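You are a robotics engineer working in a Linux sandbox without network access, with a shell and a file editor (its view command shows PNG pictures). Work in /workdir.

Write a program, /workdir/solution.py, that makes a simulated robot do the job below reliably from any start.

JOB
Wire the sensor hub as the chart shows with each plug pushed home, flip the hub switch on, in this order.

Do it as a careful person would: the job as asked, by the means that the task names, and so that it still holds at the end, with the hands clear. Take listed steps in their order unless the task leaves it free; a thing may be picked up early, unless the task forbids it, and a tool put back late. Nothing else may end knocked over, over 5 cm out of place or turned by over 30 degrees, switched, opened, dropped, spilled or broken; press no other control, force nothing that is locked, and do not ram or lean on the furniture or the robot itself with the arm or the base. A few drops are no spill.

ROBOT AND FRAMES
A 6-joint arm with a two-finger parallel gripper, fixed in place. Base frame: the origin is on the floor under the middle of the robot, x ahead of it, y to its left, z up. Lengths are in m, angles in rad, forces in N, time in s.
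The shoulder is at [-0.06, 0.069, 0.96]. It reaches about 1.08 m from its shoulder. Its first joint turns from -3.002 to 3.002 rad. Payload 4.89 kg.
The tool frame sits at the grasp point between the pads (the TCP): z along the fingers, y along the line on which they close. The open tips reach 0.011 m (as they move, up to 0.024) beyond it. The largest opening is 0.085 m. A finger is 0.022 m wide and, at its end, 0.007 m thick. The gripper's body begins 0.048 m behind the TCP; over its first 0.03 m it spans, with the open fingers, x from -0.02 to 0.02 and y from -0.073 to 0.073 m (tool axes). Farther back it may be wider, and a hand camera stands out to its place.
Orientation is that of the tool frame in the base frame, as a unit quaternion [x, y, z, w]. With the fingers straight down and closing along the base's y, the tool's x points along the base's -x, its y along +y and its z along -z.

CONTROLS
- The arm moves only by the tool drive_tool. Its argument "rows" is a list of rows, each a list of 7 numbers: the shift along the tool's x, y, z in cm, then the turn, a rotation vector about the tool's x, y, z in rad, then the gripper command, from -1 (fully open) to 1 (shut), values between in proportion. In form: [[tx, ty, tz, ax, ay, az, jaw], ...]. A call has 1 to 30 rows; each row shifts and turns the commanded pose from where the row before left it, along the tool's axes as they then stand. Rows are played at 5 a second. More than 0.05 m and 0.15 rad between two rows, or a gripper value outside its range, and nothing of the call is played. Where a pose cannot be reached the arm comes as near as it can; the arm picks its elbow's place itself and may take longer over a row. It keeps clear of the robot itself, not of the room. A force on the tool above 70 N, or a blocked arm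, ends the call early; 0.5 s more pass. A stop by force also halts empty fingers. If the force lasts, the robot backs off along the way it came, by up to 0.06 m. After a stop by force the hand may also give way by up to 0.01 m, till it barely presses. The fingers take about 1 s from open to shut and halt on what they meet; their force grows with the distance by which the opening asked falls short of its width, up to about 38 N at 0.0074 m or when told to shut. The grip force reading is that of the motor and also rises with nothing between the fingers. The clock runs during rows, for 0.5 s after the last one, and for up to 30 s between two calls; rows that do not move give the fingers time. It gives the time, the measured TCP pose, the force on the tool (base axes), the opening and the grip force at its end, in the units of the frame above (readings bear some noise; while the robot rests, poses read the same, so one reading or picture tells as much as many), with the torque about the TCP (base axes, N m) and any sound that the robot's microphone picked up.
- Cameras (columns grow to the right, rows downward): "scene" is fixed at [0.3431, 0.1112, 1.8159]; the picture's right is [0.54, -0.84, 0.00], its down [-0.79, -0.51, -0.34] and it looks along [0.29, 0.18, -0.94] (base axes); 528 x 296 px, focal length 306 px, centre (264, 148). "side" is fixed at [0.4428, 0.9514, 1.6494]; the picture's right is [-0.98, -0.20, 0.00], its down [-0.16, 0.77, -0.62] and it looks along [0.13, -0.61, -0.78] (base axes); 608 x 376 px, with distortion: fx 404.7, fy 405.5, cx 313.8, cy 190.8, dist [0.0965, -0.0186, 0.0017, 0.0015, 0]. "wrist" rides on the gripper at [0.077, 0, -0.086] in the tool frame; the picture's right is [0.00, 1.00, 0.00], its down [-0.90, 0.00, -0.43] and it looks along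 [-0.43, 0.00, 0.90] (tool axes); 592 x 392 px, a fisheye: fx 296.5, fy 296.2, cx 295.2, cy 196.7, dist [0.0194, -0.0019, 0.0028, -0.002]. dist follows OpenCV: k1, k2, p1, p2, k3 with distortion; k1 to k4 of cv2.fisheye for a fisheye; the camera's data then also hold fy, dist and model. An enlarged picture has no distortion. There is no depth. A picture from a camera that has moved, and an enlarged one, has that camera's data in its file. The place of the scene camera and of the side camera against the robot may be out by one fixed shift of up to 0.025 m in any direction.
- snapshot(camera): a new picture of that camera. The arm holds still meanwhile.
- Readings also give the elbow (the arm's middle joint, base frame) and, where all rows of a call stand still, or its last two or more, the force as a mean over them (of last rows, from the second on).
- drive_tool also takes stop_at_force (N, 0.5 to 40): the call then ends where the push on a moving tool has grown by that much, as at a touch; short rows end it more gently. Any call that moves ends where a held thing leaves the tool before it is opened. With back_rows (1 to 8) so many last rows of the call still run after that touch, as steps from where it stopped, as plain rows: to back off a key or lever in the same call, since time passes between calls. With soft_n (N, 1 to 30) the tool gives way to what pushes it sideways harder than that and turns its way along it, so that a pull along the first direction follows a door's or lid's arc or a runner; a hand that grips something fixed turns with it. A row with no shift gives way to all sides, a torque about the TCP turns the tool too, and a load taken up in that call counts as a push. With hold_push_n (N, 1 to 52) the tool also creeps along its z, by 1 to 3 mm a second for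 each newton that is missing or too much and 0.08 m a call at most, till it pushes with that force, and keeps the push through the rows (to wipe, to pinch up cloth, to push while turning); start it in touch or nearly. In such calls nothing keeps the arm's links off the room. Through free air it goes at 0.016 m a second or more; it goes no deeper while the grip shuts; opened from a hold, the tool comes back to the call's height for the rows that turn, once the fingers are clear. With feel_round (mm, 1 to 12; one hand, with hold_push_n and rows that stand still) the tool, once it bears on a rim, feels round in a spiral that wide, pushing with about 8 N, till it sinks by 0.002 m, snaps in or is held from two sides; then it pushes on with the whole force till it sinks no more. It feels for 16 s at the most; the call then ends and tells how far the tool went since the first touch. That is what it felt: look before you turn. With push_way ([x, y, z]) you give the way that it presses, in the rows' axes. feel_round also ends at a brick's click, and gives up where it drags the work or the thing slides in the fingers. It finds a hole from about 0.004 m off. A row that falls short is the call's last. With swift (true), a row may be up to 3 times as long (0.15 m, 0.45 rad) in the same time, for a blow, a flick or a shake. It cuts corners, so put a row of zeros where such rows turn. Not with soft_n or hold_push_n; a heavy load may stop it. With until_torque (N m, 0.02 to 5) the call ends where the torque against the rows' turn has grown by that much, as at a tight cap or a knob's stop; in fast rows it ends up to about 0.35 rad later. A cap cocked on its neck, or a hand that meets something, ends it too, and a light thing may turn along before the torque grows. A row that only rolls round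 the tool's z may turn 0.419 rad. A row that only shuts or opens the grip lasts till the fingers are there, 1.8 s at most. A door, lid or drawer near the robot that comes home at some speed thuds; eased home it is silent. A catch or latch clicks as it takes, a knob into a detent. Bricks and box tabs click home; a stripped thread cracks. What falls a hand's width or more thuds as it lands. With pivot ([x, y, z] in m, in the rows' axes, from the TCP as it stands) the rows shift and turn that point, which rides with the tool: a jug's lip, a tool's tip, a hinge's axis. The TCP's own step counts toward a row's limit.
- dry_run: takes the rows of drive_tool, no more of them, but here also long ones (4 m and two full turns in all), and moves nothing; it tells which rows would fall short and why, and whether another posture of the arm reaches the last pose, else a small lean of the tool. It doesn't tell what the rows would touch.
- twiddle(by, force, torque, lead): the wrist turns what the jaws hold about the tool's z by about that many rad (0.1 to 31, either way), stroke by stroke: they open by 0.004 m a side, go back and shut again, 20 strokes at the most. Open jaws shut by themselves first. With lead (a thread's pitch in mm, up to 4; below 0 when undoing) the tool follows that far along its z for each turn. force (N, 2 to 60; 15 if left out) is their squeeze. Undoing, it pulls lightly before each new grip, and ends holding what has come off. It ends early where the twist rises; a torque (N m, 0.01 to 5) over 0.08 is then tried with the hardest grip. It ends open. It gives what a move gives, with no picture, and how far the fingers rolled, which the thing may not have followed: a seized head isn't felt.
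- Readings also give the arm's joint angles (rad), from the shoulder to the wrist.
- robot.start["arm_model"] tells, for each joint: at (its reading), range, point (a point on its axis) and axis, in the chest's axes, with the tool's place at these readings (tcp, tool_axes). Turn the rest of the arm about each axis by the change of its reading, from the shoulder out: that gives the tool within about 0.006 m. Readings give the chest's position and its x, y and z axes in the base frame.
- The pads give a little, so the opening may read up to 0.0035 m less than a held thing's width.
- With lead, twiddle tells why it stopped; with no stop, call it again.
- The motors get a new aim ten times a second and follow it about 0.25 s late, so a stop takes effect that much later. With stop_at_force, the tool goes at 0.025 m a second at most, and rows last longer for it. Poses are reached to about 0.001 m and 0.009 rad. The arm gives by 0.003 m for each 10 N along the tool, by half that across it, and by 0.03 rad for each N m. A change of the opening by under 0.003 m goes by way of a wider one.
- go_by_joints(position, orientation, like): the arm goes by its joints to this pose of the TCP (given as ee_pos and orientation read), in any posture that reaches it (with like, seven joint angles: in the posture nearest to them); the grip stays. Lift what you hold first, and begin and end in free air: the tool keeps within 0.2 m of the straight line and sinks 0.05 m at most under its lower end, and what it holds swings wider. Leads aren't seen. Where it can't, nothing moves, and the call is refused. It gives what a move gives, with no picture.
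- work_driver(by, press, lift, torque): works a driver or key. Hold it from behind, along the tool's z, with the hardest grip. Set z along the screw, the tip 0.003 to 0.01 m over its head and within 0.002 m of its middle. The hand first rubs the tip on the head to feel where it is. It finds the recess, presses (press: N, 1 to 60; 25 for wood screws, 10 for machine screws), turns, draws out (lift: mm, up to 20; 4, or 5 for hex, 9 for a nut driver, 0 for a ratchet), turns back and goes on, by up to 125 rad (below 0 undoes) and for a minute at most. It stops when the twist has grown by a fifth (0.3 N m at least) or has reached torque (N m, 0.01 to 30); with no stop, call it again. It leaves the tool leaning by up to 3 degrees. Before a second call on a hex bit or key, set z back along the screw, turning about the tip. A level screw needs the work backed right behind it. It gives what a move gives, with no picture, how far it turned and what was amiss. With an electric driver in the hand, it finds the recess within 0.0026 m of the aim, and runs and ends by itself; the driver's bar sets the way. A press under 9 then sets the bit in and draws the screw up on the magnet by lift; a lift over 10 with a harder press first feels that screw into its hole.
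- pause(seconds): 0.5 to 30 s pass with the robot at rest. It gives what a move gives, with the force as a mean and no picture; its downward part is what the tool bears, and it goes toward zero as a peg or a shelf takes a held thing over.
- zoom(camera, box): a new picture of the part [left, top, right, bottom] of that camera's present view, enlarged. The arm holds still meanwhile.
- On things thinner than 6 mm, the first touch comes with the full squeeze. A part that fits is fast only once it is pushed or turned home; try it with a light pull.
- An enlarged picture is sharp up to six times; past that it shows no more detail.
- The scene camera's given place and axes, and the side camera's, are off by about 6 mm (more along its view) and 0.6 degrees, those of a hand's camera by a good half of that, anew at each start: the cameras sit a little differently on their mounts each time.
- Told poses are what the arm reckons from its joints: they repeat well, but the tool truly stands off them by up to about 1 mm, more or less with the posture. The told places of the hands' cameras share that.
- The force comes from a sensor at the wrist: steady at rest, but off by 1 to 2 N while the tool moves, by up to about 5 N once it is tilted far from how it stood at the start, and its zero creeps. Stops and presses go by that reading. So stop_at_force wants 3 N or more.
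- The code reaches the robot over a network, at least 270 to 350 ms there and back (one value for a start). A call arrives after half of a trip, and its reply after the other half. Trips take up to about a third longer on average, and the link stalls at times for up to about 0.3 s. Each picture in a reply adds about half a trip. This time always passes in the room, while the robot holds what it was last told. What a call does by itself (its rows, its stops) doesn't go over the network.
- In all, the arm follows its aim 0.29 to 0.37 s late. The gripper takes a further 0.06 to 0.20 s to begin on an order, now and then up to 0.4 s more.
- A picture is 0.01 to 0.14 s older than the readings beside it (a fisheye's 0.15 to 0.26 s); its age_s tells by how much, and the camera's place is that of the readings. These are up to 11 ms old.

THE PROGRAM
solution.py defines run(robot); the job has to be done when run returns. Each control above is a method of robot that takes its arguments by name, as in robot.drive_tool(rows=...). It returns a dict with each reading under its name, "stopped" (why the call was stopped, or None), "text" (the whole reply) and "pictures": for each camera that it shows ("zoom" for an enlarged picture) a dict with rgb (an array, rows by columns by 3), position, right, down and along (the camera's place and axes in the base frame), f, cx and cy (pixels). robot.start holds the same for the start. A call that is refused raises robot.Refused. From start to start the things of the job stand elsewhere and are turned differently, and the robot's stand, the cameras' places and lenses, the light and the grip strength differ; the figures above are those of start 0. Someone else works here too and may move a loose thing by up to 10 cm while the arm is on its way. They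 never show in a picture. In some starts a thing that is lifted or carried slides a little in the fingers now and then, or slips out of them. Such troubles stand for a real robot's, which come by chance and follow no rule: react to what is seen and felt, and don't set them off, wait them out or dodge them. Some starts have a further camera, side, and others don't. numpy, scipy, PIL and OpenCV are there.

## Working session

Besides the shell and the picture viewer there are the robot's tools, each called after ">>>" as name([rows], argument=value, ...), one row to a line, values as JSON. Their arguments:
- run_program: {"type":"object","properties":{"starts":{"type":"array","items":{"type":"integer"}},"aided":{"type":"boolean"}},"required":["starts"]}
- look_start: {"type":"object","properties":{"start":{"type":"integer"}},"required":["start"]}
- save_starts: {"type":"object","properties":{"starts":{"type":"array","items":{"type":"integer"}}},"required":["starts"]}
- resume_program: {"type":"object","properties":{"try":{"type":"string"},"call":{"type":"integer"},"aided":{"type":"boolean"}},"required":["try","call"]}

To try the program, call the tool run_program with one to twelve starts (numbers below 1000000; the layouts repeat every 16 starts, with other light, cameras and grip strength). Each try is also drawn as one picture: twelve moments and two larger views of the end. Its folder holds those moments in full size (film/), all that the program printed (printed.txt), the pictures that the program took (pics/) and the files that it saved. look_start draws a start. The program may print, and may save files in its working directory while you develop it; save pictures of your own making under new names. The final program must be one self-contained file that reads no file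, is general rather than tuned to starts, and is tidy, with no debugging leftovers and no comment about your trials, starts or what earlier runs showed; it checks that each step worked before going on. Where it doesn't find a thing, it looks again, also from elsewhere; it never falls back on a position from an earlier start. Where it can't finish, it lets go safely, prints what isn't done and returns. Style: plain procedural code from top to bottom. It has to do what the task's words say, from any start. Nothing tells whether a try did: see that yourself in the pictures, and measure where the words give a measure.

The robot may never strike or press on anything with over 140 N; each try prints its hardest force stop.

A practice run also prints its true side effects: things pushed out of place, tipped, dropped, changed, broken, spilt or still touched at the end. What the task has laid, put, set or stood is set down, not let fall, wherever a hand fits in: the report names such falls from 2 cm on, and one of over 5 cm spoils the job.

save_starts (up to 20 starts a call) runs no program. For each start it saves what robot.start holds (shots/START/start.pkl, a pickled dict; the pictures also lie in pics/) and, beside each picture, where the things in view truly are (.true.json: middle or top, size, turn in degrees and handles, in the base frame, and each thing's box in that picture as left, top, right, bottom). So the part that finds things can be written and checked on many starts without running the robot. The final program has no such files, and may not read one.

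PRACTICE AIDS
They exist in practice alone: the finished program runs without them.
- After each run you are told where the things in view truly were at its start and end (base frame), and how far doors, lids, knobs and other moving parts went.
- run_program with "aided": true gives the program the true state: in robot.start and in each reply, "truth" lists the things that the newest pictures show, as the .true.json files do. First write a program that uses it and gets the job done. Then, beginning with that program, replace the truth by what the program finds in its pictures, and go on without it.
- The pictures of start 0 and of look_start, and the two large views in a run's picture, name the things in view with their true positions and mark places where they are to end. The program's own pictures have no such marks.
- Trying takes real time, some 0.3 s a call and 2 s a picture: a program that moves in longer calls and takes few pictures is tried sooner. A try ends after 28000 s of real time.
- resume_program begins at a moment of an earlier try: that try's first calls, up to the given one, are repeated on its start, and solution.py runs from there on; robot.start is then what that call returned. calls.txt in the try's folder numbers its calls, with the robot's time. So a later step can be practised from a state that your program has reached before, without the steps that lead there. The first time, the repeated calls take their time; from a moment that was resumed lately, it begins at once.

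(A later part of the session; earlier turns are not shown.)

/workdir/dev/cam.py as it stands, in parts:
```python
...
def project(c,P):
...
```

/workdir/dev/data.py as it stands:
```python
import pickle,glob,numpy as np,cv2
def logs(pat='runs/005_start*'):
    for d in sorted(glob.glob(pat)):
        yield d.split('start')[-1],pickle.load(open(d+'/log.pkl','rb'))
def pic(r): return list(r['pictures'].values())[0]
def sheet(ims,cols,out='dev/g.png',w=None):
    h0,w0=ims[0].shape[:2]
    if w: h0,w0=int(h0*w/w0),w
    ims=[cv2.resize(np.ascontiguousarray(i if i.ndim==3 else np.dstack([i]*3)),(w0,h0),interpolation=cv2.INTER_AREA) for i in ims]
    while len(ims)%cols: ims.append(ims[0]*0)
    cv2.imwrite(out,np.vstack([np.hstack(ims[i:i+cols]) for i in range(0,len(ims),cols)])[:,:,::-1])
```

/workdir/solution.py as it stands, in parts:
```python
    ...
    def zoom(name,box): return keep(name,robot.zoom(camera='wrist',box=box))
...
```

View /workdir/dev/g.png

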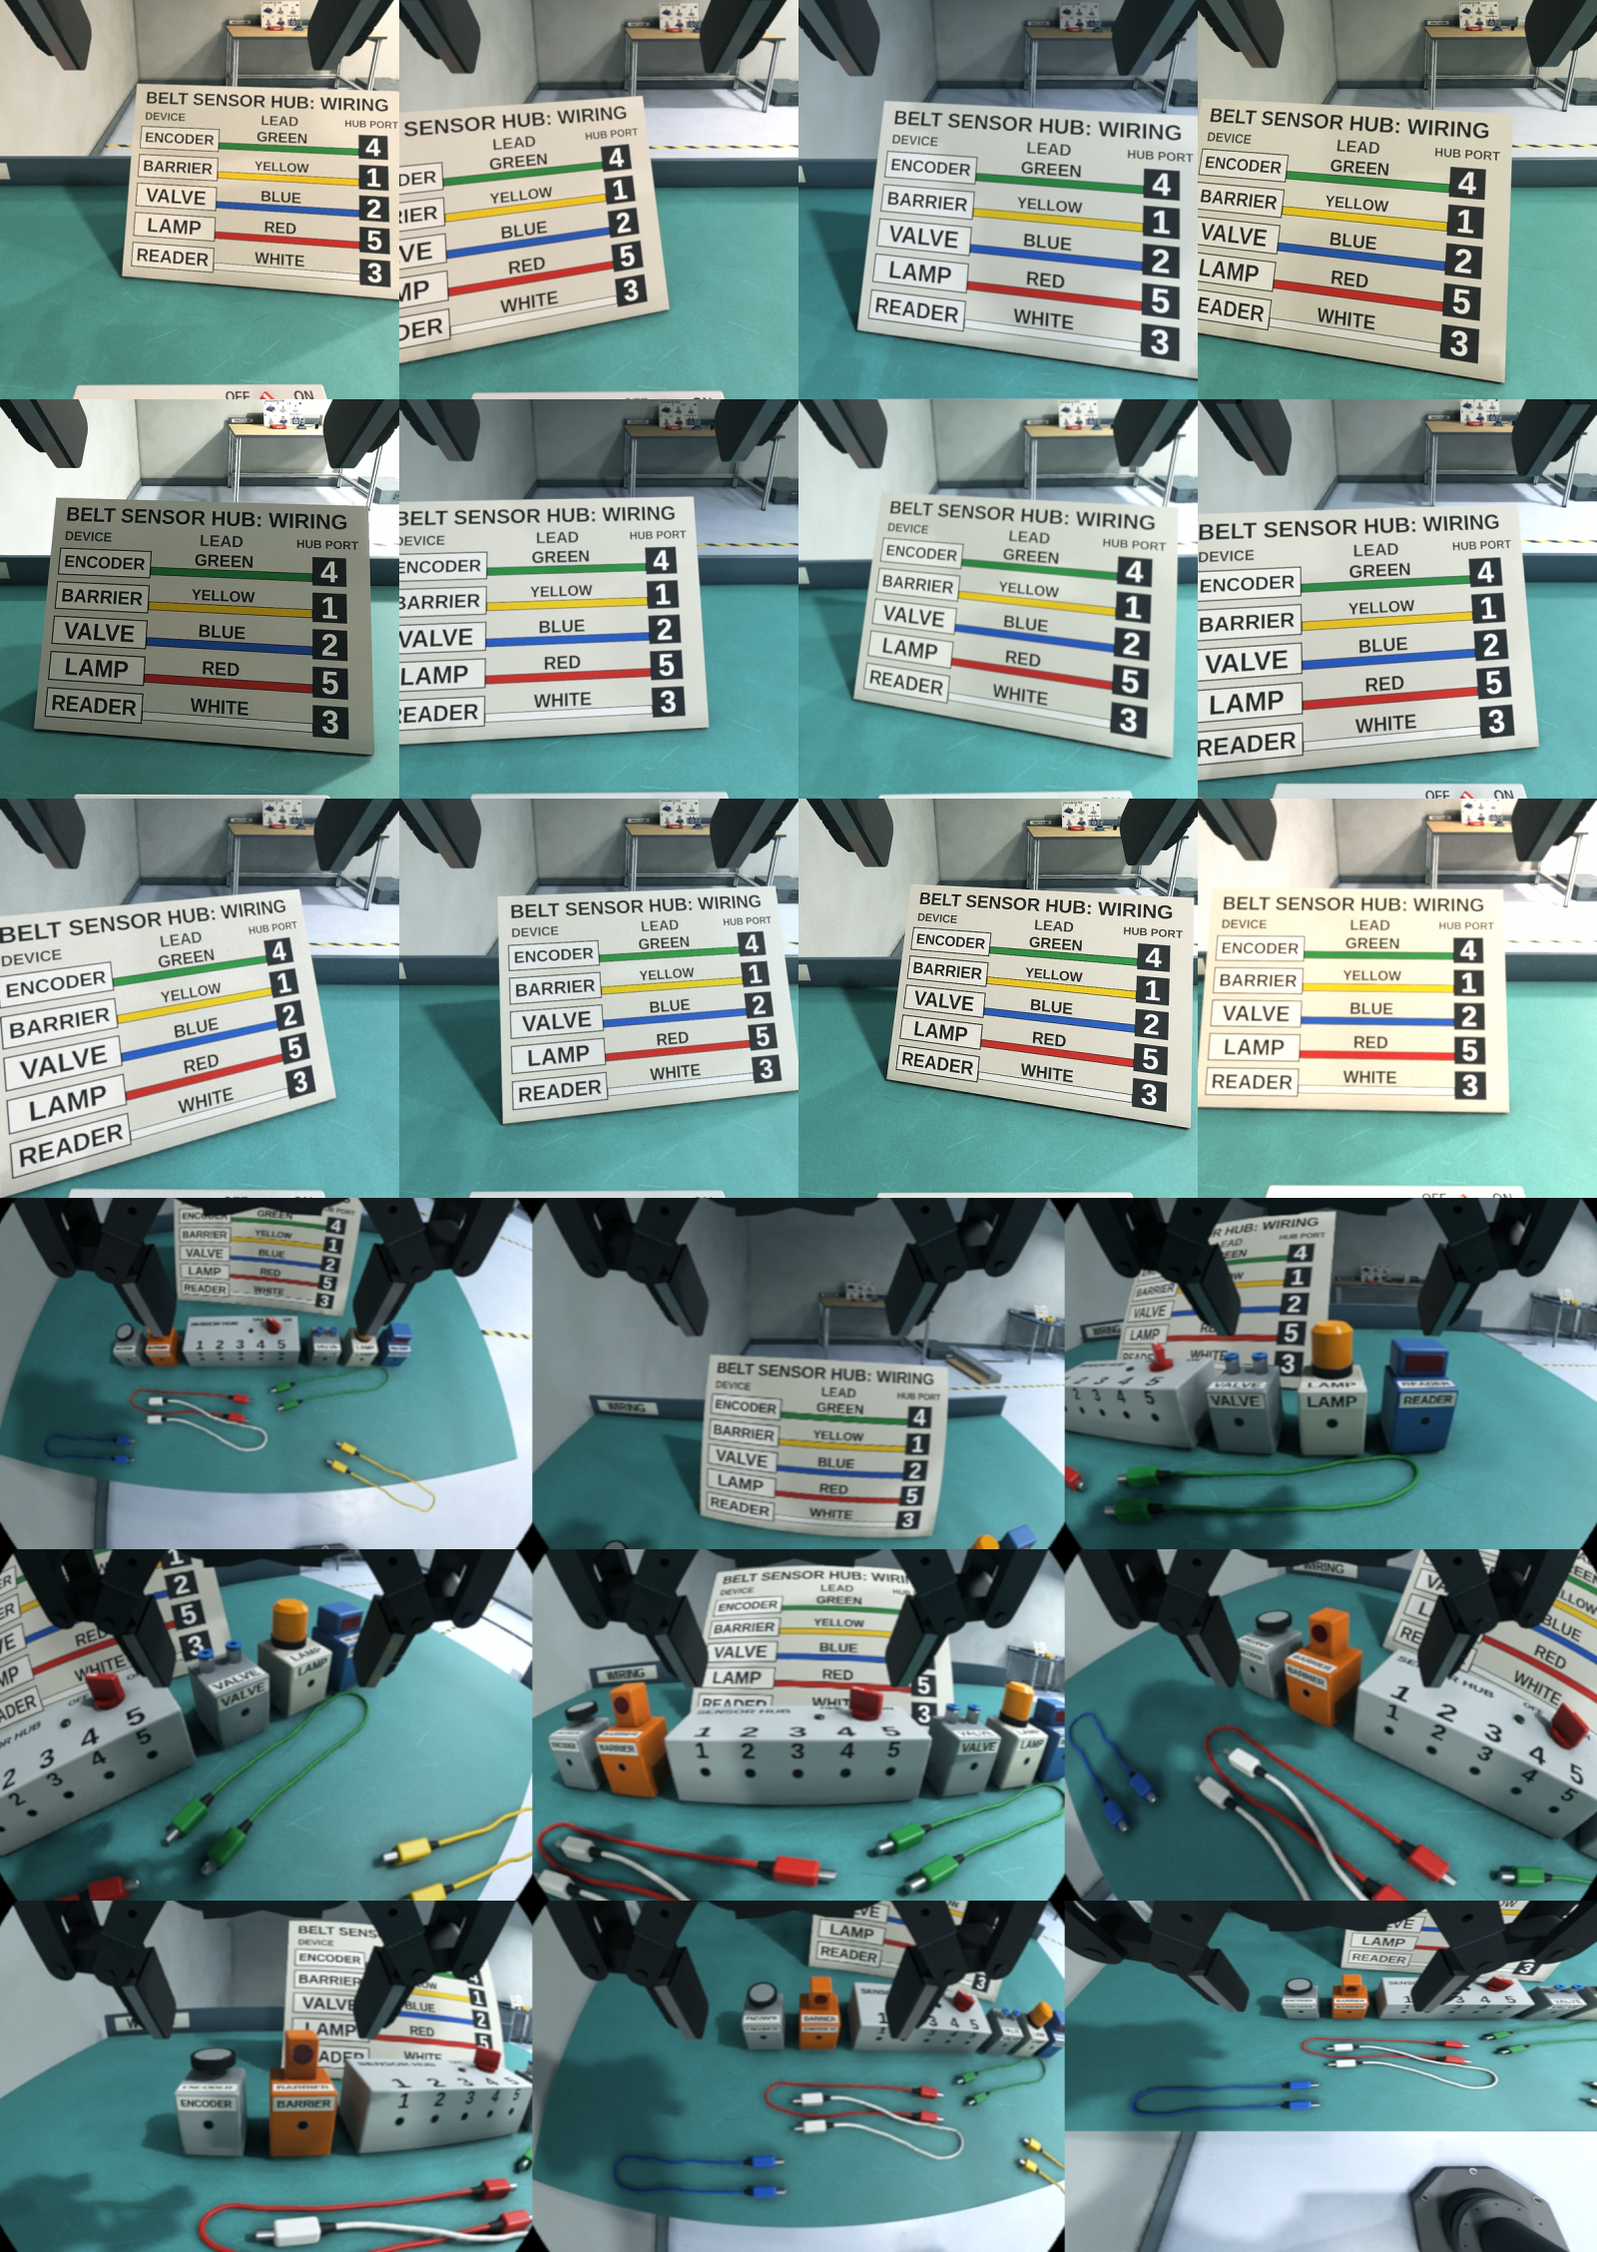

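```bash
cd /workdir
cat > dev/t4.py <<'E'
import sys; sys.path.insert(0,'dev')
from data import *; from cam import *
W=900;im=np.full((W,2*W,3),255,np.uint8)
C=dict(red=(255,0,0),green=(0,160,0),blue=(0,0,255),yellow=(220,180,0),white=(0,0,0))
def ch(p): p=np.log(p.astype(float)+6); return np.stack([p[...,0]-p[...,1],p[...,2]-p[...,1]],-1)
for s,l in logs():
    for n in l:
        if n.startswith('nearz') or n.startswith('surz'):
            c=pic(l[n]); hx,hy=l['hub']
            P=np.random.rand(4000,3)*[0.28,1.0,0]+[hx-0.29,hy-0.5,0.74]; uv=project(c,P).round().astype(int); uv=uv[((uv>0)&(uv<591)).all(1)]
            t=c['rgb'][uv[:,1],uv[:,0]]; t0=np.median(ch(t),0)
            if n=='nearzwhite': print(s,np.median(t,0),t0.round(2),c['f'])
            for k,o in ((0,0*t0),(1,t0)):
                for q in (ch(t)-o)[:300]: cv2.circle(im,(int(k*W+400+q[0]*150),int(450-q[1]*150)),0,(0,200,200),-1)
            for T in l[n]['truth']:
                if 'plug' in T['name']:
                    uv=project(c,np.array(T['centre'])+(np.random.rand(12,3)-.5)*[.004,.012,0]).round().astype(int); uv=uv[((uv>0)&(uv<591)).all(1)]
                    for k,o in ((0,0*t0),(1,t0)):
                        for q in ch(c['rgb'][uv[:,1],uv[:,0]])-o: cv2.circle(im,(int(k*W+400+q[0]*150),int(450-q[1]*150)),1,C[T['name'].split()[0]],-1)
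for k in (0,1):
    for v in (-2,-1,0,1,2,3): cv2.line(im,(k*W+400+150*v,0),(k*W+400+150*v,W),(200,200,200) if v else (90,90,90)); cv2.line(im,(0,450+150*v),(2*W,450+150*v),(200,200,200) if v else (90,90,90))
cv2.imwrite('dev/g.png',cv2.resize(im[100:800,:,::-1],None,fx=.75,fy=.75,interpolation=cv2.INTER_AREA))
E
python3 dev/t4.py
```

```text
16 [102.5 164.  152.5] [-0.43 -0.07] 566.0
17 [ 85. 141. 135.] [-0.45 -0.04] 566.0
18 [ 78. 141. 144.] [-0.57  0.02] 566.0
19 [ 92. 158. 144.] [-0.5  -0.08] 566.0
20 [ 95. 168. 160.] [-0.53 -0.05] 566.0
21 [ 84. 149. 150.] [-0.54  0.01] 566.0
22 [ 86. 159. 159.] [-0.56  0.  ] 566.0
23 [ 94. 169. 169.] [-0.52  0.  ] 566.0
24 [ 85. 153. 156.] [-0.55  0.02] 566.0
25 [ 82. 145. 143.] [-0.53 -0.01] 566.0
26 [101.  171.  164.5] [-0.49 -0.03] 566.0
27 [127. 204. 191.] [-0.44 -0.07] 566.0
```

View /workdir/dev/g.png

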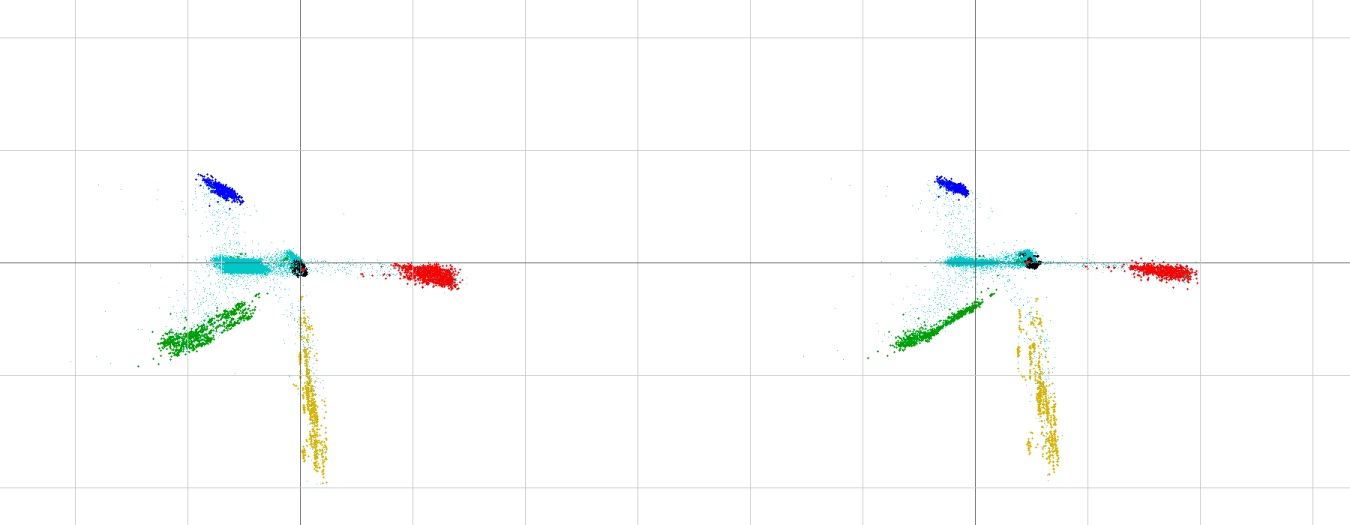

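```bash
cd /workdir; mkdir -p dev/parts; cat > dev/parts/p0.py <<'E'
"""Wire the sensor hub as its chart shows, then turn the hub's switch on.

All places are in the bench frame: x points into the sockets and is zero on their faces, y runs
to the left along the row of sockets, z is the height over the bench top. Until the sockets are
measured, that frame is a rough guess.
"""
import cv2
import numpy as np
from scipy import ndimage
from scipy.optimize import least_squares, linear_sum_assignment
from scipy.spatial.transform import Rotation

# The equipment (m).
ROUGH_BENCH_HEIGHT = 0.74
SOCKET_HEIGHT, SOCKET_RADIUS, SOCKET_COUNT = 0.040, 0.0045, 10
BOX_HEIGHT, BOX_DEPTH = 0.072, 0.085
KNOB_SETBACK, KNOB_HEIGHT = 0.050, 0.094
BODY_HALF_LENGTH, BODY_HALF_WIDTH, PLUG_HALF_LENGTH = 0.015, 0.0075, 0.027
CABLE_RADIUS, LEAD_LENGTH = 0.002, 0.45
COLOURS = ("red", "yellow", "green", "blue", "white")

# The hand (m, tool frame).
CAMERA_IN_TOOL = np.array([0.077, 0.0, -0.086])
FULL_OPENING = 0.085
TIP_REACH = 0.0235
SHUT = 0.0

X, Y, Z = np.eye(3)
TOOL_DOWN = np.diag([-1.0, 1.0, -1.0])


class Trouble(Exception):
    """A step of the job can't be done."""
E
cat > dev/parts/p1.py <<'E'


# ---------------------------------------------------------------- geometry and pictures

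def turn(axis, degrees):
    return Rotation.from_rotvec(np.radians(degrees) * np.asarray(axis, float)).as_matrix()


def hand_axes(yaw=0.0, tilt=0.0):
    """Tool axes with the fingers down, the camera looking towards yaw, raised by tilt."""
    return turn(Z, yaw) @ turn(Y, -tilt) @ TOOL_DOWN


def heading(degrees):
    return np.array([np.cos(np.radians(degrees)), np.sin(np.radians(degrees)), 0.0])


def wrapped(degrees, middle=0.0):
    return (degrees - middle + 180.0) % 360.0 - 180.0 + middle


def placed(cell, picture, mount=np.zeros(6)):
    """A picture with its camera's place in the bench frame, corrected by the mount's error."""
    u, _, vt = np.linalg.svd(np.array([picture["right"], picture["down"], picture["along"]]))
    axes = u @ vt @ cell["axes"]
    position = (np.array(picture["position"]) - cell["origin"]) @ cell["axes"]
    return {"rgb": np.ascontiguousarray(picture["rgb"]), "f": picture["f"],
            "centre": np.array([picture["cx"], picture["cy"]]),
            "position": position + mount[:3] @ axes,
            "axes": Rotation.from_rotvec(mount[3:]).as_matrix().T @ axes}


def project(view, points):
    local = (np.asarray(points) - view["position"]) @ view["axes"].T
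    return view["centre"] + view["f"] * local[..., :2] / np.maximum(local[..., 2:], 1e-6)


def sight_line(view, pixel):
    flat = (np.asarray(pixel, float) - view["centre"]) / view["f"]
    line = np.concatenate([flat, np.ones_like(flat[..., :1])], -1) @ view["axes"]
    return line / np.linalg.norm(line, axis=-1, keepdims=True)


def slide_to(view, point, axis, level):
    """Where the line of sight through a point meets the plane point[axis] = level."""
    line = point - view["position"]
    reach = (level - view["position"][axis]) / line[..., axis]
    return view["position"] + line * reach[..., None]


def sheet_points(corner, across, down, width, height, step):
    """The points of a flat sheet, as rows by columns by 3."""
    u, v = np.meshgrid(np.arange(0, width, step), np.arange(0, height, step))
    return np.asarray(corner, float) + u[..., None] * across + v[..., None] * down


def sample(view, points, image=None):
    """The picture (or an image of the same view) at these points; zero outside of it."""
    pixels = np.clip(project(view, points), -9999, 9999).astype(np.float32)
    image = view["rgb"] if image is None else image
    return cv2.remap(image, pixels[..., 0], pixels[..., 1], cv2.INTER_LINEAR)


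def disc(radius):
    size = 2 * int(round(radius)) + 1
    return cv2.getStructuringElement(cv2.MORPH_ELLIPSE, (size, size))


def opened(mask, radius):
    return cv2.morphologyEx(mask.astype(np.uint8), cv2.MORPH_OPEN, disc(radius)) > 0


def blobs(mask, least):
    """The connected parts of a mask with at least that many pixels, largest first."""
    labels, _ = ndimage.label(mask)
    sizes = np.bincount(labels.ravel())[1:]
    return [labels == k + 1 for k in np.argsort(-sizes) if sizes[k] >= least]


def chroma(rgb):
    """Logarithms of red over green and of blue over green: they hardly change in a shadow."""
    logs = np.log(rgb.astype(np.float32) + 6)
    return logs[..., 0] - logs[..., 1], logs[..., 2] - logs[..., 1]


def is_bench(rgb):
    red, blue = chroma(rgb)
    return (red < -0.25) & (np.abs(blue) < 0.2) & (rgb[..., 1] > 25)


def hues(rgb):
    """Masks of the four strong colours."""
    red, blue = chroma(rgb)
    lit = rgb.max(-1) > 25
    return {"red": lit & (red > 0.45) & (blue > -0.5),
            "yellow": lit & (red > -0.2) & (red < 0.45) & (blue < -0.33),
            "green": lit & (red <= -0.2) & (blue < -0.24),
            "blue": lit & (red < 0) & (blue > 0.32)}


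# ---------------------------------------------------------------- the arm

def tool_pose(cell):
    reading = cell["reading"]
    position = (np.array(reading["ee_pos"]) - cell["origin"]) @ cell["axes"]
    return position, cell["axes"].T @ Rotation.from_quat(reading["orientation"]).as_matrix()


def tool_yaw(cell):
    """The hand's yaw, counted on through full turns as the wrist's joint counts them."""
    side = tool_pose(cell)[1][:, 1]
    joints = cell["reading"]["joint angles"]
    rough = np.degrees(joints[0] - joints[-1] - np.arctan2(cell["axes"][1, 0], cell["axes"][0, 0]))
    return wrapped(np.degrees(np.arctan2(-side[0], side[1])), rough)


def jaw_command(opening):
    return float(np.clip(1 - 2 * opening / FULL_OPENING, -1, 1))


def drive(cell, rows, **options):
    """Plays rows (shifts in m) at the present opening. Tells whether they all ran."""
    jaw = jaw_command(cell["opening"])
    rows = [[*map(float, 100 * np.array(row[:3])), *map(float, row[3:]), jaw] for row in rows]
    for first in range(0, len(rows), 30):
        cell["reading"] = cell["robot"].drive_tool(rows=rows[first:first + 30], **options)
        cell["heard"] += [line for line in cell["reading"]["text"].splitlines() if "heard" in line]
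        if cell["reading"]["stopped"]:
            return False
    return True


def rest(cell, rows=2):
    drive(cell, [np.zeros(6)] * rows)


def set_opening(cell, opening):
    cell["opening"] = opening
    rest(cell, 1)


def rows_through(cell, poses, step):
    rows = []
    position, axes = tool_pose(cell)
    for goal, goal_axes in poses:
        shift, twist = np.asarray(goal) - position, Rotation.from_matrix(axes.T @ goal_axes).as_rotvec()
        count = int(max(np.linalg.norm(shift) / step, np.linalg.norm(twist) / 0.13)) + 1
        for _ in range(count):
            rows.append([*(shift @ axes / count), *(twist / count)])
            axes = axes @ Rotation.from_rotvec(twist / count).as_matrix()
        position = np.asarray(goal)
    return rows


def move(cell, *poses, step=0.04, **options):
    """Goes straight from pose to pose and settles. Tells whether nothing stopped it."""
    done = drive(cell, rows_through(cell, poses, step) + [np.zeros(6)] * 2, **options)
    if not done:
        rest(cell)
    return done


def shift_by(cell, shift, rows=1, **options):
    """Shifts the commanded pose, whatever the tool presses on."""
    return drive(cell, [[*(np.asarray(shift) @ tool_pose(cell)[1] / rows), 0, 0, 0]] * rows, **options)


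def look(cell, box):
    return placed(cell, cell["robot"].zoom(camera="wrist", box=list(box))["pictures"]["zoom"],
                  cell["mount"])


def look_from(cell, place, yaw, tilt, box):
    """Opens the hand wide, takes its camera to a place and gets an enlarged picture."""
    axes = hand_axes(yaw, tilt)
    cell["opening"] = FULL_OPENING
    travel(cell, np.asarray(place, float) - axes @ CAMERA_IN_TOOL, yaw, axes)
    return look(cell, box)


def travel(cell, goal, yaw, axes):
    """Rises clear of the equipment, crosses over and turns, and comes down to the goal."""
    here, here_axes = tool_pose(cell)
    start_yaw = tool_yaw(cell)
    poses = []
    if here[2] < TRAVEL_HEIGHT:
        here = np.array([here[0], here[1], TRAVEL_HEIGHT])
        poses.append((here, here_axes))
    above = np.array([goal[0], goal[1], max(goal[2], TRAVEL_HEIGHT)])
    if abs(yaw - start_yaw) > 120:
        poses += [(here + part * (above - here), hand_axes(start_yaw + part * (yaw - start_yaw)))
                  for part in (1 / 3, 2 / 3)]
    poses.append((above, axes))
    if goal[2] < above[2]:
        poses.append((goal, axes))
    move(cell, *poses)
E
sed -i 's/^SHUT = 0.0/SHUT = 0.0\nTRAVEL_HEIGHT = 0.14/' dev/parts/p0.py
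cat > dev/parts/p2.py <<'E'


# ---------------------------------------------------------------- the sockets

def rebase(cell, origin, yaw):
    """Moves the bench frame to a point and heading given in it."""
    cell["origin"] = cell["origin"] + cell["axes"] @ origin
    cell["axes"] = cell["axes"] @ turn(Z, yaw)


def knob_and_row(view):
    """The red knob's place and the heading of the row, which has an orange device on either side."""
    step = 0.002
    corner = view["position"] * [1, 1, 0] + [-0.1, -0.7, KNOB_HEIGHT - 0.008]
    points = sheet_points(corner, X, Y, 0.8, 1.4, step)
    red, blue = chroma(sample(view, points))
    knobs = blobs(opened((red > 0.6) & (blue > -0.45), 0.009 / step), 80)
    orange = blobs(opened((red > 0.15) & (blue < -0.6), 0.010 / step), 150)
    if len(orange) < 2:
        return None
    right, left = sorted((points[part].mean(0) for part in orange[:2]), key=lambda p: p[1])
    yaw = np.degrees(np.arctan2(right[0] - left[0], left[1] - right[1]))
    for knob in (points[part].mean(0) for part in knobs):
        if abs((knob - left) @ heading(yaw)) < 0.04 and right[1] < knob[1] < left[1]:
            return knob, yaw
    return None


def find_row(cell):
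    """Sets the bench frame roughly, with the switch's knob at y = 0."""
    scene = placed(cell, cell["robot"].start["pictures"]["scene"])
    points = sheet_points([0.0, -1.2, 0.0], X, Y, 1.6, 2.4, 0.01)
    bench = opened(is_bench(sample(scene, points)), 3)
    middle = points[bench].mean(0) if bench.any() else np.array([0.8, 0.0, 0.0])
    for back, aside in ((0.30, 0.05), (0.22, 0.2), (0.22, -0.15), (0.40, 0.05), (0.15, 0.05)):
        found = knob_and_row(look_from(cell, middle + [-back, aside, 0.52], 0, 10, WIDE_BOX))
        if found:
            knob, yaw = found
            rebase(cell, knob * [1, 1, 0] - KNOB_SETBACK * heading(yaw), yaw)
            return
    raise Trouble("the hub was not found")


def holes_seen(view):
    """Lines of sight to the dark round holes in the faces of the row."""
    step, half = 0.0004, 17
    corner = [0.0, view["position"][1] + 0.3, SOCKET_HEIGHT + 0.028]
    points = sheet_points(corner, -Y, -Z, 0.6, 0.056, step)
    grey = sample(view, points).max(-1).astype(np.float32)
    inside = cv2.erode((grey > 0).astype(np.uint8), disc(half)) > 0
    radius = np.hypot(*np.mgrid[-half:half + 1, -half:half + 1]) * step
    pattern = np.clip((radius - SOCKET_RADIUS) / step / 2, -0.5, 0.5).astype(np.float32)
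    padded = cv2.copyMakeBorder(np.log(grey + 5), *[half] * 4, cv2.BORDER_REPLICATE)
    match = cv2.matchTemplate(padded, pattern, cv2.TM_CCOEFF_NORMED) * inside
    lines = []
    for row, column in np.argwhere((match > 0.82) & (match == ndimage.maximum_filter(match, 41))):
        near = np.s_[max(row - 4, 0):row + 5, max(column - 4, 0):column + 5]
        weights = np.maximum(match[near] - 0.9 * match[row, column], 0)
        middle = np.average(points[near].reshape(-1, 3), 0, weights.ravel())
        lines.append(sight_line(view, project(view, middle)))
    return lines


def fit_sockets(views):
    """Fits the row of sockets and the hand camera's mounting error to the holes in these views.

    Gives (mount, a point on the row, its yaw, each socket's y from there), or None.
    """
    seen = [(view, line, slide_to(view, view["position"] + line, 2, SOCKET_HEIGHT))
            for view in views for line in holes_seen(view)]
    if len(seen) < 2 * SOCKET_COUNT:
        return None
    places = np.array([place for _, _, place in seen])
    trials = [(x, slope) for x in np.arange(-0.04, 0.04, 0.002) for slope in np.arange(-0.1, 0.1, 0.01)]
    off = min((np.abs(places[:, 0] - x - slope * places[:, 1]) for x, slope in trials),
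              key=lambda off: np.minimum(off, 0.012).sum())
    seen = sorted((s for s, d in zip(seen, off) if d < 0.012), key=lambda s: s[2][1])
    gaps = np.flatnonzero(np.diff([place[1] for _, _, place in seen]) > 0.015) + 1
    groups = [group for group in np.split(np.arange(len(seen)), gaps) if len(group) > 1]
    if len(groups) != SOCKET_COUNT:
        return None
    members = [(k, *seen[i]) for k, group in enumerate(groups) for i in group]

    def misses(values):
        shift, twist = values[:3], Rotation.from_rotvec(values[3:6]).as_matrix()
        out = [shift / 0.01, values[3:6] / 0.02]
        for k, view, line, _ in members:
            hole = [values[6] + values[7] * values[9 + k], values[9 + k], values[8]]
            eye = view["position"] + shift @ view["axes"]
            out.append(np.cross(hole - eye, twist @ view["axes"] @ line @ view["axes"]) / 0.001)
        return np.concatenate(out)

    first = [0] * 8 + [SOCKET_HEIGHT] + [seen[group[0]][2][1] for group in groups]
    fit = least_squares(misses, first, x_scale=0.001, loss="soft_l1", f_scale=0.5)
    if np.median(np.abs(fit.fun)) > 0.5:
        return None
    x, slope, height = fit.x[6:9]
    return (fit.x[:6], np.array([x, 0.0, height - SOCKET_HEIGHT]), -np.degrees(np.arctan(slope)),
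            fit.x[9:] * np.hypot(1, slope))


def label_above(view, y):
    """What is printed over a socket, dark on light, 4 pixels to the millimetre."""
    points = sheet_points([0.0, y + 0.028, BOX_HEIGHT + 0.002], -Y, -Z, 0.056, 0.026, 0.00025)
    return cv2.cvtColor(sample(view, points), cv2.COLOR_RGB2GRAY)


def measure_sockets(cell):
    """Fixes the bench frame and the camera's mount. Gives each socket's y and its label."""
    for aside in (0.0, 0.03, -0.03):
        pictures = []
        for y, yaw in ((-0.2, 0), (-0.07, -35), (-0.02, 0), (0.13, 0), (0.06, 35), (0.27, 0)):
            place, tilt = ([-0.16, y + aside, 0.21], 20) if yaw else ([-0.20, y + aside, 0.17], 42)
            pictures.append(look_from(cell, place, yaw, tilt, ROW_BOX)["raw"])
        fit = fit_sockets([placed(cell, picture) for picture in pictures])
        if fit:
            cell["mount"], origin, yaw, sockets = fit
            rebase(cell, origin, yaw)
            views = [placed(cell, picture, cell["mount"]) for picture in pictures]
            level = [view for view in views if abs(view["axes"][2, 1]) < 0.2]
            labels = [label_above(min(level, key=lambda v: abs(v["position"][1] - y)), y) for y in sockets]
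            return sockets, labels
    raise Trouble("the sockets were not found")


# ---------------------------------------------------------------- the chart

def framed_fields(mask, grey, aspect, size):
    """Four-cornered parts of a mask that have print inside, as (middle, straightened content)."""
    fields = []
    contours, links = cv2.findContours(mask.astype(np.uint8), cv2.RETR_CCOMP, cv2.CHAIN_APPROX_NONE)
    for contour, link in zip(contours, links[0] if contours else []):
        area = cv2.contourArea(contour)
        if link[3] >= 0 or link[2] < 0 or not 300 < area < 20000:
            continue
        hull = cv2.convexHull(contour)
        quad = cv2.approxPolyDP(hull, 0.025 * cv2.arcLength(hull, True), True)[:, 0].astype(np.float32)
        if len(quad) != 4 or area < 0.7 * cv2.contourArea(hull):
            continue
        quad = quad[np.argsort(np.arctan2(*(quad - quad.mean(0)).T[::-1]))]
        sides = np.linalg.norm(quad - np.roll(quad, -1, 0), axis=1)
        if aspect[0] < sides[::2].sum() / sides[1::2].sum() < aspect[1]:
            corners = np.float32([[0, 0], [1, 0], [1, 1], [0, 1]]) * np.float32(size)
            content = cv2.warpPerspective(grey, cv2.getPerspectiveTransform(quad, corners), size)
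            fields.append((quad.mean(0), content))
    return fields


def column_of(fields, count):
    """The fields that stand in one column, from the top down, if there are that many."""
    for (first, _), (second, _) in ((a, b) for a in fields for b in fields if b[0][1] > a[0][1] + 20):
        way = (second - first) / np.linalg.norm(second - first)
        column = [field for field in fields if abs((field[0] - first) @ [way[1], -way[0]]) < 6]
        if len(column) == count and way[1] > 0.8:
            return sorted(column, key=lambda field: field[0][1])
    return None


def trimmed(content):
    """Dark print on a light field, cut to the print's own extent."""
    inner = content[3:-3, 3:-3]
    ink = inner < (np.percentile(inner, 3) + np.percentile(inner, 80)) / 2
    rim = np.ones_like(ink)
    rim[1:-1, 1:-1] = False
    rows, columns = np.nonzero(ink & ~ndimage.binary_propagation(ink & rim, mask=ink))
    if len(rows) < 50:
        return inner
    return content[rows.min():rows.max() + 7, columns.min():columns.max() + 7]


def chart_rows(rgb):
    """The chart's rows as (lead's colour, picture of the device's name, picture of the port's number)."""
    grey = cv2.cvtColor(rgb, cv2.COLOR_RGB2GRAY)
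    paper = cv2.morphologyEx(grey, cv2.MORPH_CLOSE, disc(4)).astype(float)
    wide_paper = cv2.morphologyEx(grey, cv2.MORPH_CLOSE, disc(40)).astype(float)
    dark = opened(rgb.max(-1) < 0.45 * wide_paper, 1)
    numbers = column_of(framed_fields(dark, 255 - grey, (0.6, 1.8), (80, 80)), len(COLOURS))
    names = None
    for level in (0.8, 0.86, 0.72, 0.91):
        blank = ~cv2.dilate((grey < level * paper).astype(np.uint8), np.ones((2, 2), np.uint8)).astype(bool)
        names = names or column_of(framed_fields(blank, grey, (2.0, 5.0), (220, 80)), len(COLOURS))
    if not names or not numbers:
        return None
    masks, rows = hues(rgb), []
    for (left, name), (right, number) in zip(names, numbers):
        along = np.linspace(left, right, 100)[35:85].round().astype(int)
        share = {colour: np.mean([mask[v - 6:v + 7, u].any() for u, v in along])
                 for colour, mask in masks.items()}
        colour = max(share, key=share.get) if max(share.values()) > 0.5 else "white"
        rows.append((colour, trimmed(name), trimmed(number)))
    return rows if len({row[0] for row in rows}) == len(COLOURS) else None


def likeness(label, print_, widths, heights):
    """How well a piece of the chart's print matches a label, at the best of these sizes (pixels)."""
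    label = cv2.GaussianBlur(label, (0, 0), 1.5)
    sizes = [(width, height) for width in widths for height in heights]
    patterns = (cv2.GaussianBlur(cv2.resize(print_, size, interpolation=cv2.INTER_AREA), (0, 0), 1.5)
                for size in sizes)
    return max(cv2.matchTemplate(label, pattern, cv2.TM_CCOEFF_NORMED).max() for pattern in patterns)


def pair_up(rows, sockets, labels):
    """Matches the chart's print with the labels. Gives each colour's two sockets, or None."""
    scores = []
    for _, name, number in rows:
        scores.append([likeness(label, name, range(150, 216, 5), range(30, 54, 4)) for label in labels])
        scores.append([likeness(label, number, range(38, 62, 4), range(58, 78, 4)) for label in labels])
    scores = np.array(scores)
    _, chosen = linear_sum_assignment(-scores)
    pair_up.scores = scores, chosen
    if scores[np.arange(len(chosen)), chosen].min() < 0.6:
        return None
    return {row[0]: sorted(sockets[chosen[2 * k:2 * k + 2]]) for k, row in enumerate(rows)}


def read_chart(cell, sockets, labels):
    for back, aside in ((0.12, 0.0), (0.12, 0.09), (0.12, -0.09), (0.22, 0.0), (0.06, 0.04), (0.06, -0.04)):
        view = look_from(cell, [-back, np.median(sockets) + aside, 0.42], 0, 42, CHART_BOX)
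        rows = chart_rows(view["rgb"][::-1, ::-1].copy())
        wiring = rows and pair_up(rows, sockets, labels)
        if wiring:
            return wiring
    raise Trouble("the chart could not be read")
E
python3 - <<'E'
import re
p='/workdir/dev/parts/p0.py';s=open(p).read()
s=s.replace("X, Y, Z = np.eye(3)","# Parts of the hand camera's picture to enlarge (pixels).\nWIDE_BOX = (100, 20, 492, 260)\nROW_BOX = (125, 50, 467, 245)\nCHART_BOX = (115, 30, 477, 250)\n\nX, Y, Z = np.eye(3)")
open(p,'w').write(s)
p='/workdir/dev/parts/p1.py';s=open(p).read()
s=s.replace('''return {"rgb": np.ascontiguousarray(picture["rgb"]), "f": picture["f"],''','''return {"raw": picture, "rgb": np.ascontiguousarray(picture["rgb"]), "f": picture["f"],''')
open(p,'w').write(s)
E
cat > dev/parts/dbg_collect.py <<'E'


def run(robot):
    import pickle
    cell = {"robot": robot, "reading": robot.start, "opening": FULL_OPENING, "heard": [], "mount": np.zeros(6),
            "origin": np.array([0, 0, ROUGH_BENCH_HEIGHT]), "axes": np.eye(3)}
    log = {"pics": []}
    global look
    look0 = look
    def look(cell, box):
        r = cell["robot"].zoom(camera="wrist", box=list(box))
        log["pics"].append((r["pictures"]["zoom"], r.get("truth"), dict(origin=cell["origin"], axes=cell["axes"], mount=cell["mount"])))
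        return placed(cell, r["pictures"]["zoom"], cell["mount"])
    try:
        find_row(cell); log["rough"] = cell["origin"], cell["axes"]
        sockets, labels = measure_sockets(cell); log["fine"] = cell["origin"], cell["axes"], cell["mount"], sockets, labels
        log["wiring"] = read_chart(cell, sockets, labels)
    except Trouble as e:
        print(e)
    for y in (0.33, 0.03, -0.27):
        look_from(cell, [-0.20, y, 0.36], 0, -10, (100, 0, 492, 260))
    pickle.dump(log, open("log.pkl", "wb"))
E
cat dev/parts/p0.py dev/parts/p1.py dev/parts/p2.py dev/parts/dbg_collect.py > solution.py; python3 -c "import solution"
```

```text
(no output)
```

>>> run_program(starts=[28,29,30,31,34,36], aided=true)

```text
start 28: the program ran to its end; ended at 50 s after 32 calls; force stops 0; side effects: none; picture: runs/006_start28/film.png
truly, at the start (base frame, m): green lead middle [0.779, 0.064, 0.743]; green plug middle [0.773, 0.201, 0.747], turned 83.0 degrees; green plug middle [0.813, 0.197, 0.747], turned 86.0 degrees; yellow lead middle [0.699, -0.04, 0.743]; yellow plug middle [0.67, 0.095, 0.747], turned 87.0 degrees; yellow plug middle [0.71, 0.098, 0.747], turned 95.0 degrees; blue lead middle [0.681, 0.666, 0.743]; blue plug middle [0.636, 0.536, 0.747], turned 80.0 degrees; blue plug middle [0.675, 0.529, 0.747], turned 87.0 degrees; red lead middle [0.767, 0.432, 0.743]; red plug middle [0.741, 0.297, 0.747], turned 94.0 degrees; red plug middle [0.781, 0.295, 0.747], turned 86.0 degrees; white lead middle [0.683, 0.298, 0.743]; white plug middle [0.619, 0.42, 0.747], turned 108.0 degrees; white plug middle [0.657, 0.433, 0.747], turned 111.0 degrees; hub switch middle [0.89, 0.235, 0.823], turned to 0.0 degrees (shut 0.0, open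 90.0)
truly, at the end (base frame, m): green lead middle [0.779, 0.064, 0.743]; green plug middle [0.773, 0.201, 0.747], turned 83.0 degrees; green plug middle [0.813, 0.197, 0.747], turned 86.0 degrees; yellow lead middle [0.699, -0.04, 0.743]; yellow plug middle [0.67, 0.095, 0.747], turned 87.0 degrees; yellow plug middle [0.71, 0.098, 0.747], turned 95.0 degrees; blue lead middle [0.681, 0.666, 0.743]; blue plug middle [0.636, 0.536, 0.747], turned 80.0 degrees; blue plug middle [0.675, 0.529, 0.747], turned 87.0 degrees; red lead middle [0.767, 0.432, 0.743]; red plug middle [0.741, 0.297, 0.747], turned 94.0 degrees; red plug middle [0.781, 0.295, 0.747], turned 86.0 degrees; white lead middle [0.683, 0.298, 0.743]; white plug middle [0.619, 0.42, 0.747], turned 108.0 degrees; white plug middle [0.657, 0.433, 0.747], turned 111.0 degrees; hub switch middle [0.89, 0.235, 0.823], turned to 0.0 degrees (shut 0.0, open 90.0)
truly, parts that move: hub switch turns from 0 (shut) to 90 (open) degrees: 0 at the start, 0 to 0 on the way, 0 at the end
the chart could not be read

start 29: the program ran to its end; ended at 61 s after 36 calls; force stops 0; side effects: none; picture: runs/006_start29/film.png
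truly, at the start (base frame, m): green lead middle [0.644, 0.077, 0.743]; green plug middle [0.661, 0.214, 0.747], turned 73.0 degrees; green plug middle [0.7, 0.202, 0.747], turned 71.0 degrees; yellow lead middle [0.627, -0.117, 0.743]; yellow plug middle [0.552, -0.001, 0.747], turned 107.0 degrees; yellow plug middle [0.586, 0.015, 0.747], turned 120.0 degrees; blue lead middle [0.612, 0.581, 0.743]; blue plug middle [0.577, 0.448, 0.747], turned 84.0 degrees; blue plug middle [0.617, 0.444, 0.747], turned 91.0 degrees; red lead middle [0.686, 0.435, 0.743]; red plug middle [0.65, 0.302, 0.747], turned 90.0 degrees; red plug middle [0.69, 0.297, 0.747], turned 82.0 degrees; white lead middle [0.5, 0.253, 0.742]; white plug middle [0.556, 0.379, 0.747], turned -10.0 degrees; white plug middle [0.59, 0.357, 0.747], turned 1.0 degrees; hub switch middle [0.79, 0.185, 0.823], turned to 0.0 degrees (shut 0.0, open 90.0)
truly, at the end (base frame, m): green lead middle [0.644, 0.077, 0.743]; green plug middle [0.661, 0.214, 0.747], turned 73.0 degrees; green plug middle [0.7, 0.202, 0.747], turned 71.0 degrees; yellow lead middle [0.627, -0.117, 0.743]; yellow plug middle [0.552, -0.001, 0.747], turned 107.0 degrees; yellow plug middle [0.586, 0.015, 0.747], turned 120.0 degrees; blue lead middle [0.612, 0.581, 0.743]; blue plug middle [0.577, 0.448, 0.747], turned 84.0 degrees; blue plug middle [0.617, 0.444, 0.747], turned 91.0 degrees; red lead middle [0.686, 0.435, 0.743]; red plug middle [0.65, 0.302, 0.747], turned 90.0 degrees; red plug middle [0.69, 0.297, 0.747], turned 82.0 degrees; white lead middle [0.5, 0.253, 0.742]; white plug middle [0.556, 0.379, 0.747], turned -10.0 degrees; white plug middle [0.59, 0.357, 0.747], turned 1.0 degrees; hub switch middle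 [0.79, 0.185, 0.823], turned to 0.0 degrees (shut 0.0, open 90.0)
truly, parts that move: hub switch turns from 0 (shut) to 90 (open) degrees: 0 at the start, 0 to 0 on the way, 0 at the end

start 30: the program ran to its end; ended at 42 s after 22 calls; force stops 0; side effects: none; picture: runs/006_start30/film.png
truly, at the start (base frame, m): green lead middle [0.641, 0.005, 0.743]; green plug middle [0.618, 0.141, 0.747], turned 91.0 degrees; green plug middle [0.658, 0.142, 0.747], turned 93.0 degrees; yellow lead middle [0.443, -0.155, 0.742]; yellow plug middle [0.489, -0.025, 0.747], turned -30.0 degrees; yellow plug middle [0.524, -0.043, 0.747], turned -3.0 degrees; blue lead middle [0.449, 0.563, 0.743]; blue plug middle [0.492, 0.432, 0.747], turned -176.0 degrees; blue plug middle [0.528, 0.45, 0.747], turned 167.0 degrees; red lead middle [0.66, 0.424, 0.743]; red plug middle [0.612, 0.299, 0.747], turned 73.0 degrees; red plug middle [0.649, 0.285, 0.747], turned 69.0 degrees; white lead middle [0.494, 0.171, 0.743]; white plug middle [0.479, 0.307, 0.747], turned 87.0 degrees; white plug middle [0.519, 0.306, 0.747], turned 90.0 degrees; hub switch middle [0.74, 0.135, 0.823], turned to 0.0 degrees (shut 0.0, open 90.0)
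truly, at the end (base frame, m): green lead middle [0.641, 0.005, 0.743]; green plug middle [0.618, 0.141, 0.747], turned 91.0 degrees; green plug middle [0.658, 0.142, 0.747], turned 93.0 degrees; yellow lead middle [0.443, -0.155, 0.742]; yellow plug middle [0.489, -0.025, 0.747], turned -30.0 degrees; yellow plug middle [0.524, -0.043, 0.747], turned -3.0 degrees; blue lead middle [0.449, 0.563, 0.743]; blue plug middle [0.492, 0.432, 0.747], turned -176.0 degrees; blue plug middle [0.528, 0.45, 0.747], turned 167.0 degrees; red lead middle [0.66, 0.424, 0.743]; red plug middle [0.612, 0.299, 0.747], turned 73.0 degrees; red plug middle [0.649, 0.285, 0.747], turned 69.0 degrees; white lead middle [0.494, 0.171, 0.743]; white plug middle [0.479, 0.307, 0.747], turned 87.0 degrees; white plug middle [0.519, 0.306, 0.747], turned 90.0 degrees; hub switch middle [0.74, 0.135, 0.823], turned to 0.0 degrees (shut 0.0, open 90.0)
truly, parts that move: hub switch turns from 0 (shut) to 90 (open) degrees: 0 at the start, 0 to 0 on the way, 0 at the end

start 31: the program ran to its end; ended at 63 s after 36 calls; force stops 0; side effects: none; picture: runs/006_start31/film.png
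truly, at the start (base frame, m): green lead middle [0.742, 0.013, 0.743]; green plug middle [0.752, 0.152, 0.747], turned 66.0 degrees; green plug middle [0.785, 0.13, 0.747], turned 41.0 degrees; yellow lead middle [0.699, -0.082, 0.743]; yellow plug middle [0.635, 0.04, 0.747], turned 102.0 degrees; yellow plug middle [0.672, 0.053, 0.747], turned 111.0 degrees; blue lead middle [0.652, 0.57, 0.743]; blue plug middle [0.671, 0.434, 0.747], turned 107.0 degrees; blue plug middle [0.709, 0.445, 0.747], turned 114.0 degrees; red lead middle [0.741, 0.481, 0.743]; red plug middle [0.73, 0.341, 0.747], turned 101.0 degrees; red plug middle [0.769, 0.351, 0.747], turned 105.0 degrees; white lead middle [0.686, 0.185, 0.743]; white plug middle [0.647, 0.317, 0.747], turned 97.0 degrees; white plug middle [0.687, 0.322, 0.747], turned 100.0 degrees; hub switch middle [0.89, 0.185, 0.823], turned to 0.0 degrees (shut 0.0, open 90.0)
truly, at the end (base frame, m): green lead middle [0.742, 0.013, 0.743]; green plug middle [0.752, 0.152, 0.747], turned 66.0 degrees; green plug middle [0.785, 0.13, 0.747], turned 41.0 degrees; yellow lead middle [0.699, -0.082, 0.743]; yellow plug middle [0.635, 0.04, 0.747], turned 102.0 degrees; yellow plug middle [0.672, 0.053, 0.747], turned 111.0 degrees; blue lead middle [0.652, 0.57, 0.743]; blue plug middle [0.671, 0.434, 0.747], turned 107.0 degrees; blue plug middle [0.709, 0.445, 0.747], turned 114.0 degrees; red lead middle [0.741, 0.481, 0.743]; red plug middle [0.73, 0.341, 0.747], turned 101.0 degrees; red plug middle [0.769, 0.351, 0.747], turned 105.0 degrees; white lead middle [0.686, 0.185, 0.743]; white plug middle [0.647, 0.317, 0.747], turned 97.0 degrees; white plug middle [0.687, 0.322, 0.747], turned 100.0 degrees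; hub switch middle [0.89, 0.185, 0.823], turned to 0.0 degrees (shut 0.0, open 90.0)
truly, parts that move: hub switch turns from 0 (shut) to 90 (open) degrees: 0 at the start, 0 to 0 on the way, 0 at the end

start 34: the program ran to its end; ended at 64 s after 36 calls; force stops 0; side effects: none; picture: runs/006_start34/film.png
truly, at the start (base frame, m): green lead middle [0.702, 0.077, 0.743]; green plug middle [0.653, 0.202, 0.747], turned 111.0 degrees; green plug middle [0.69, 0.216, 0.747], turned 107.0 degrees; yellow lead middle [0.474, -0.014, 0.738]; yellow plug middle [0.526, 0.113, 0.747], turned -65.0 degrees; yellow plug middle [0.56, 0.093, 0.747], turned -38.0 degrees; blue lead middle [0.539, 0.679, 0.743]; blue plug middle [0.528, 0.542, 0.747], turned 94.0 degrees; blue plug middle [0.568, 0.544, 0.747], turned 101.0 degrees; red lead middle [0.658, 0.44, 0.743]; red plug middle [0.625, 0.308, 0.747], turned 78.0 degrees; red plug middle [0.665, 0.301, 0.747], turned 78.0 degrees; white lead middle [0.61, 0.348, 0.744]; white plug middle [0.617, 0.477, 0.747], turned 103.0 degrees; white plug middle [0.656, 0.48, 0.747], turned 89.0 degrees; hub switch middle [0.79, 0.235, 0.823], turned to 0.0 degrees (shut 0.0, open 90.0)
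truly, at the end (base frame, m): green lead middle [0.702, 0.077, 0.743]; green plug middle [0.653, 0.202, 0.747], turned 111.0 degrees; green plug middle [0.69, 0.216, 0.747], turned 107.0 degrees; yellow lead middle [0.474, -0.014, 0.738]; yellow plug middle [0.526, 0.113, 0.747], turned -65.0 degrees; yellow plug middle [0.56, 0.093, 0.747], turned -38.0 degrees; blue lead middle [0.539, 0.679, 0.743]; blue plug middle [0.528, 0.542, 0.747], turned 94.0 degrees; blue plug middle [0.568, 0.544, 0.747], turned 101.0 degrees; red lead middle [0.658, 0.44, 0.743]; red plug middle [0.625, 0.308, 0.747], turned 78.0 degrees; red plug middle [0.665, 0.301, 0.747], turned 78.0 degrees; white lead middle [0.61, 0.348, 0.744]; white plug middle [0.617, 0.477, 0.747], turned 103.0 degrees; white plug middle [0.656, 0.48, 0.747], turned 89.0 degrees; hub switch middle [0.79, 0.235, 0.823], turned to 0.0 degrees (shut 0.0, open 90.0)
truly, parts that move: hub switch turns from 0 (shut) to 90 (open) degrees: 0 at the start, 0 to 0 on the way, 0 at the end

start 36: the program ran to its end; ended at 73 s after 42 calls; force stops 0; side effects: none; picture: runs/006_start36/film.png
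truly, at the start (base frame, m): green lead middle [0.714, 0.093, 0.743]; green plug middle [0.721, 0.231, 0.747], turned 78.0 degrees; green plug middle [0.76, 0.223, 0.747], turned 80.0 degrees; yellow lead middle [0.551, -0.096, 0.743]; yellow plug middle [0.588, 0.037, 0.747], turned 9.0 degrees; yellow plug middle [0.625, 0.021, 0.747], turned 7.0 degrees; blue lead middle [0.625, 0.568, 0.743]; blue plug middle [0.617, 0.43, 0.747], turned 96.0 degrees; blue plug middle [0.657, 0.434, 0.747], turned 103.0 degrees; red lead middle [0.774, 0.498, 0.743]; red plug middle [0.732, 0.377, 0.747], turned 59.0 degrees; red plug middle [0.768, 0.358, 0.747], turned 87.0 degrees; white lead middle [0.567, 0.216, 0.743]; white plug middle [0.572, 0.354, 0.747], turned 79.0 degrees; white plug middle [0.611, 0.347, 0.747], turned 81.0 degrees; hub switch middle [0.84, 0.185, 0.823], turned to 0.0 degrees (shut 0.0, open 90.0)
truly, at the end (base frame, m): green lead middle [0.714, 0.093, 0.743]; green plug middle [0.721, 0.231, 0.747], turned 78.0 degrees; green plug middle [0.76, 0.223, 0.747], turned 80.0 degrees; yellow lead middle [0.551, -0.096, 0.743]; yellow plug middle [0.588, 0.037, 0.747], turned 9.0 degrees; yellow plug middle [0.625, 0.021, 0.747], turned 7.0 degrees; blue lead middle [0.625, 0.568, 0.743]; blue plug middle [0.617, 0.43, 0.747], turned 96.0 degrees; blue plug middle [0.657, 0.434, 0.747], turned 103.0 degrees; red lead middle [0.774, 0.498, 0.743]; red plug middle [0.732, 0.377, 0.747], turned 59.0 degrees; red plug middle [0.768, 0.358, 0.747], turned 87.0 degrees; white lead middle [0.567, 0.216, 0.743]; white plug middle [0.572, 0.354, 0.747], turned 79.0 degrees; white plug middle [0.611, 0.347, 0.747], turned 81.0 degrees; hub switch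 middle [0.84, 0.185, 0.823], turned to 0.0 degrees (shut 0.0, open 90.0)
truly, parts that move: hub switch turns from 0 (shut) to 90 (open) degrees: 0 at the start, 0 to 0 on the way, 0 at the end
```

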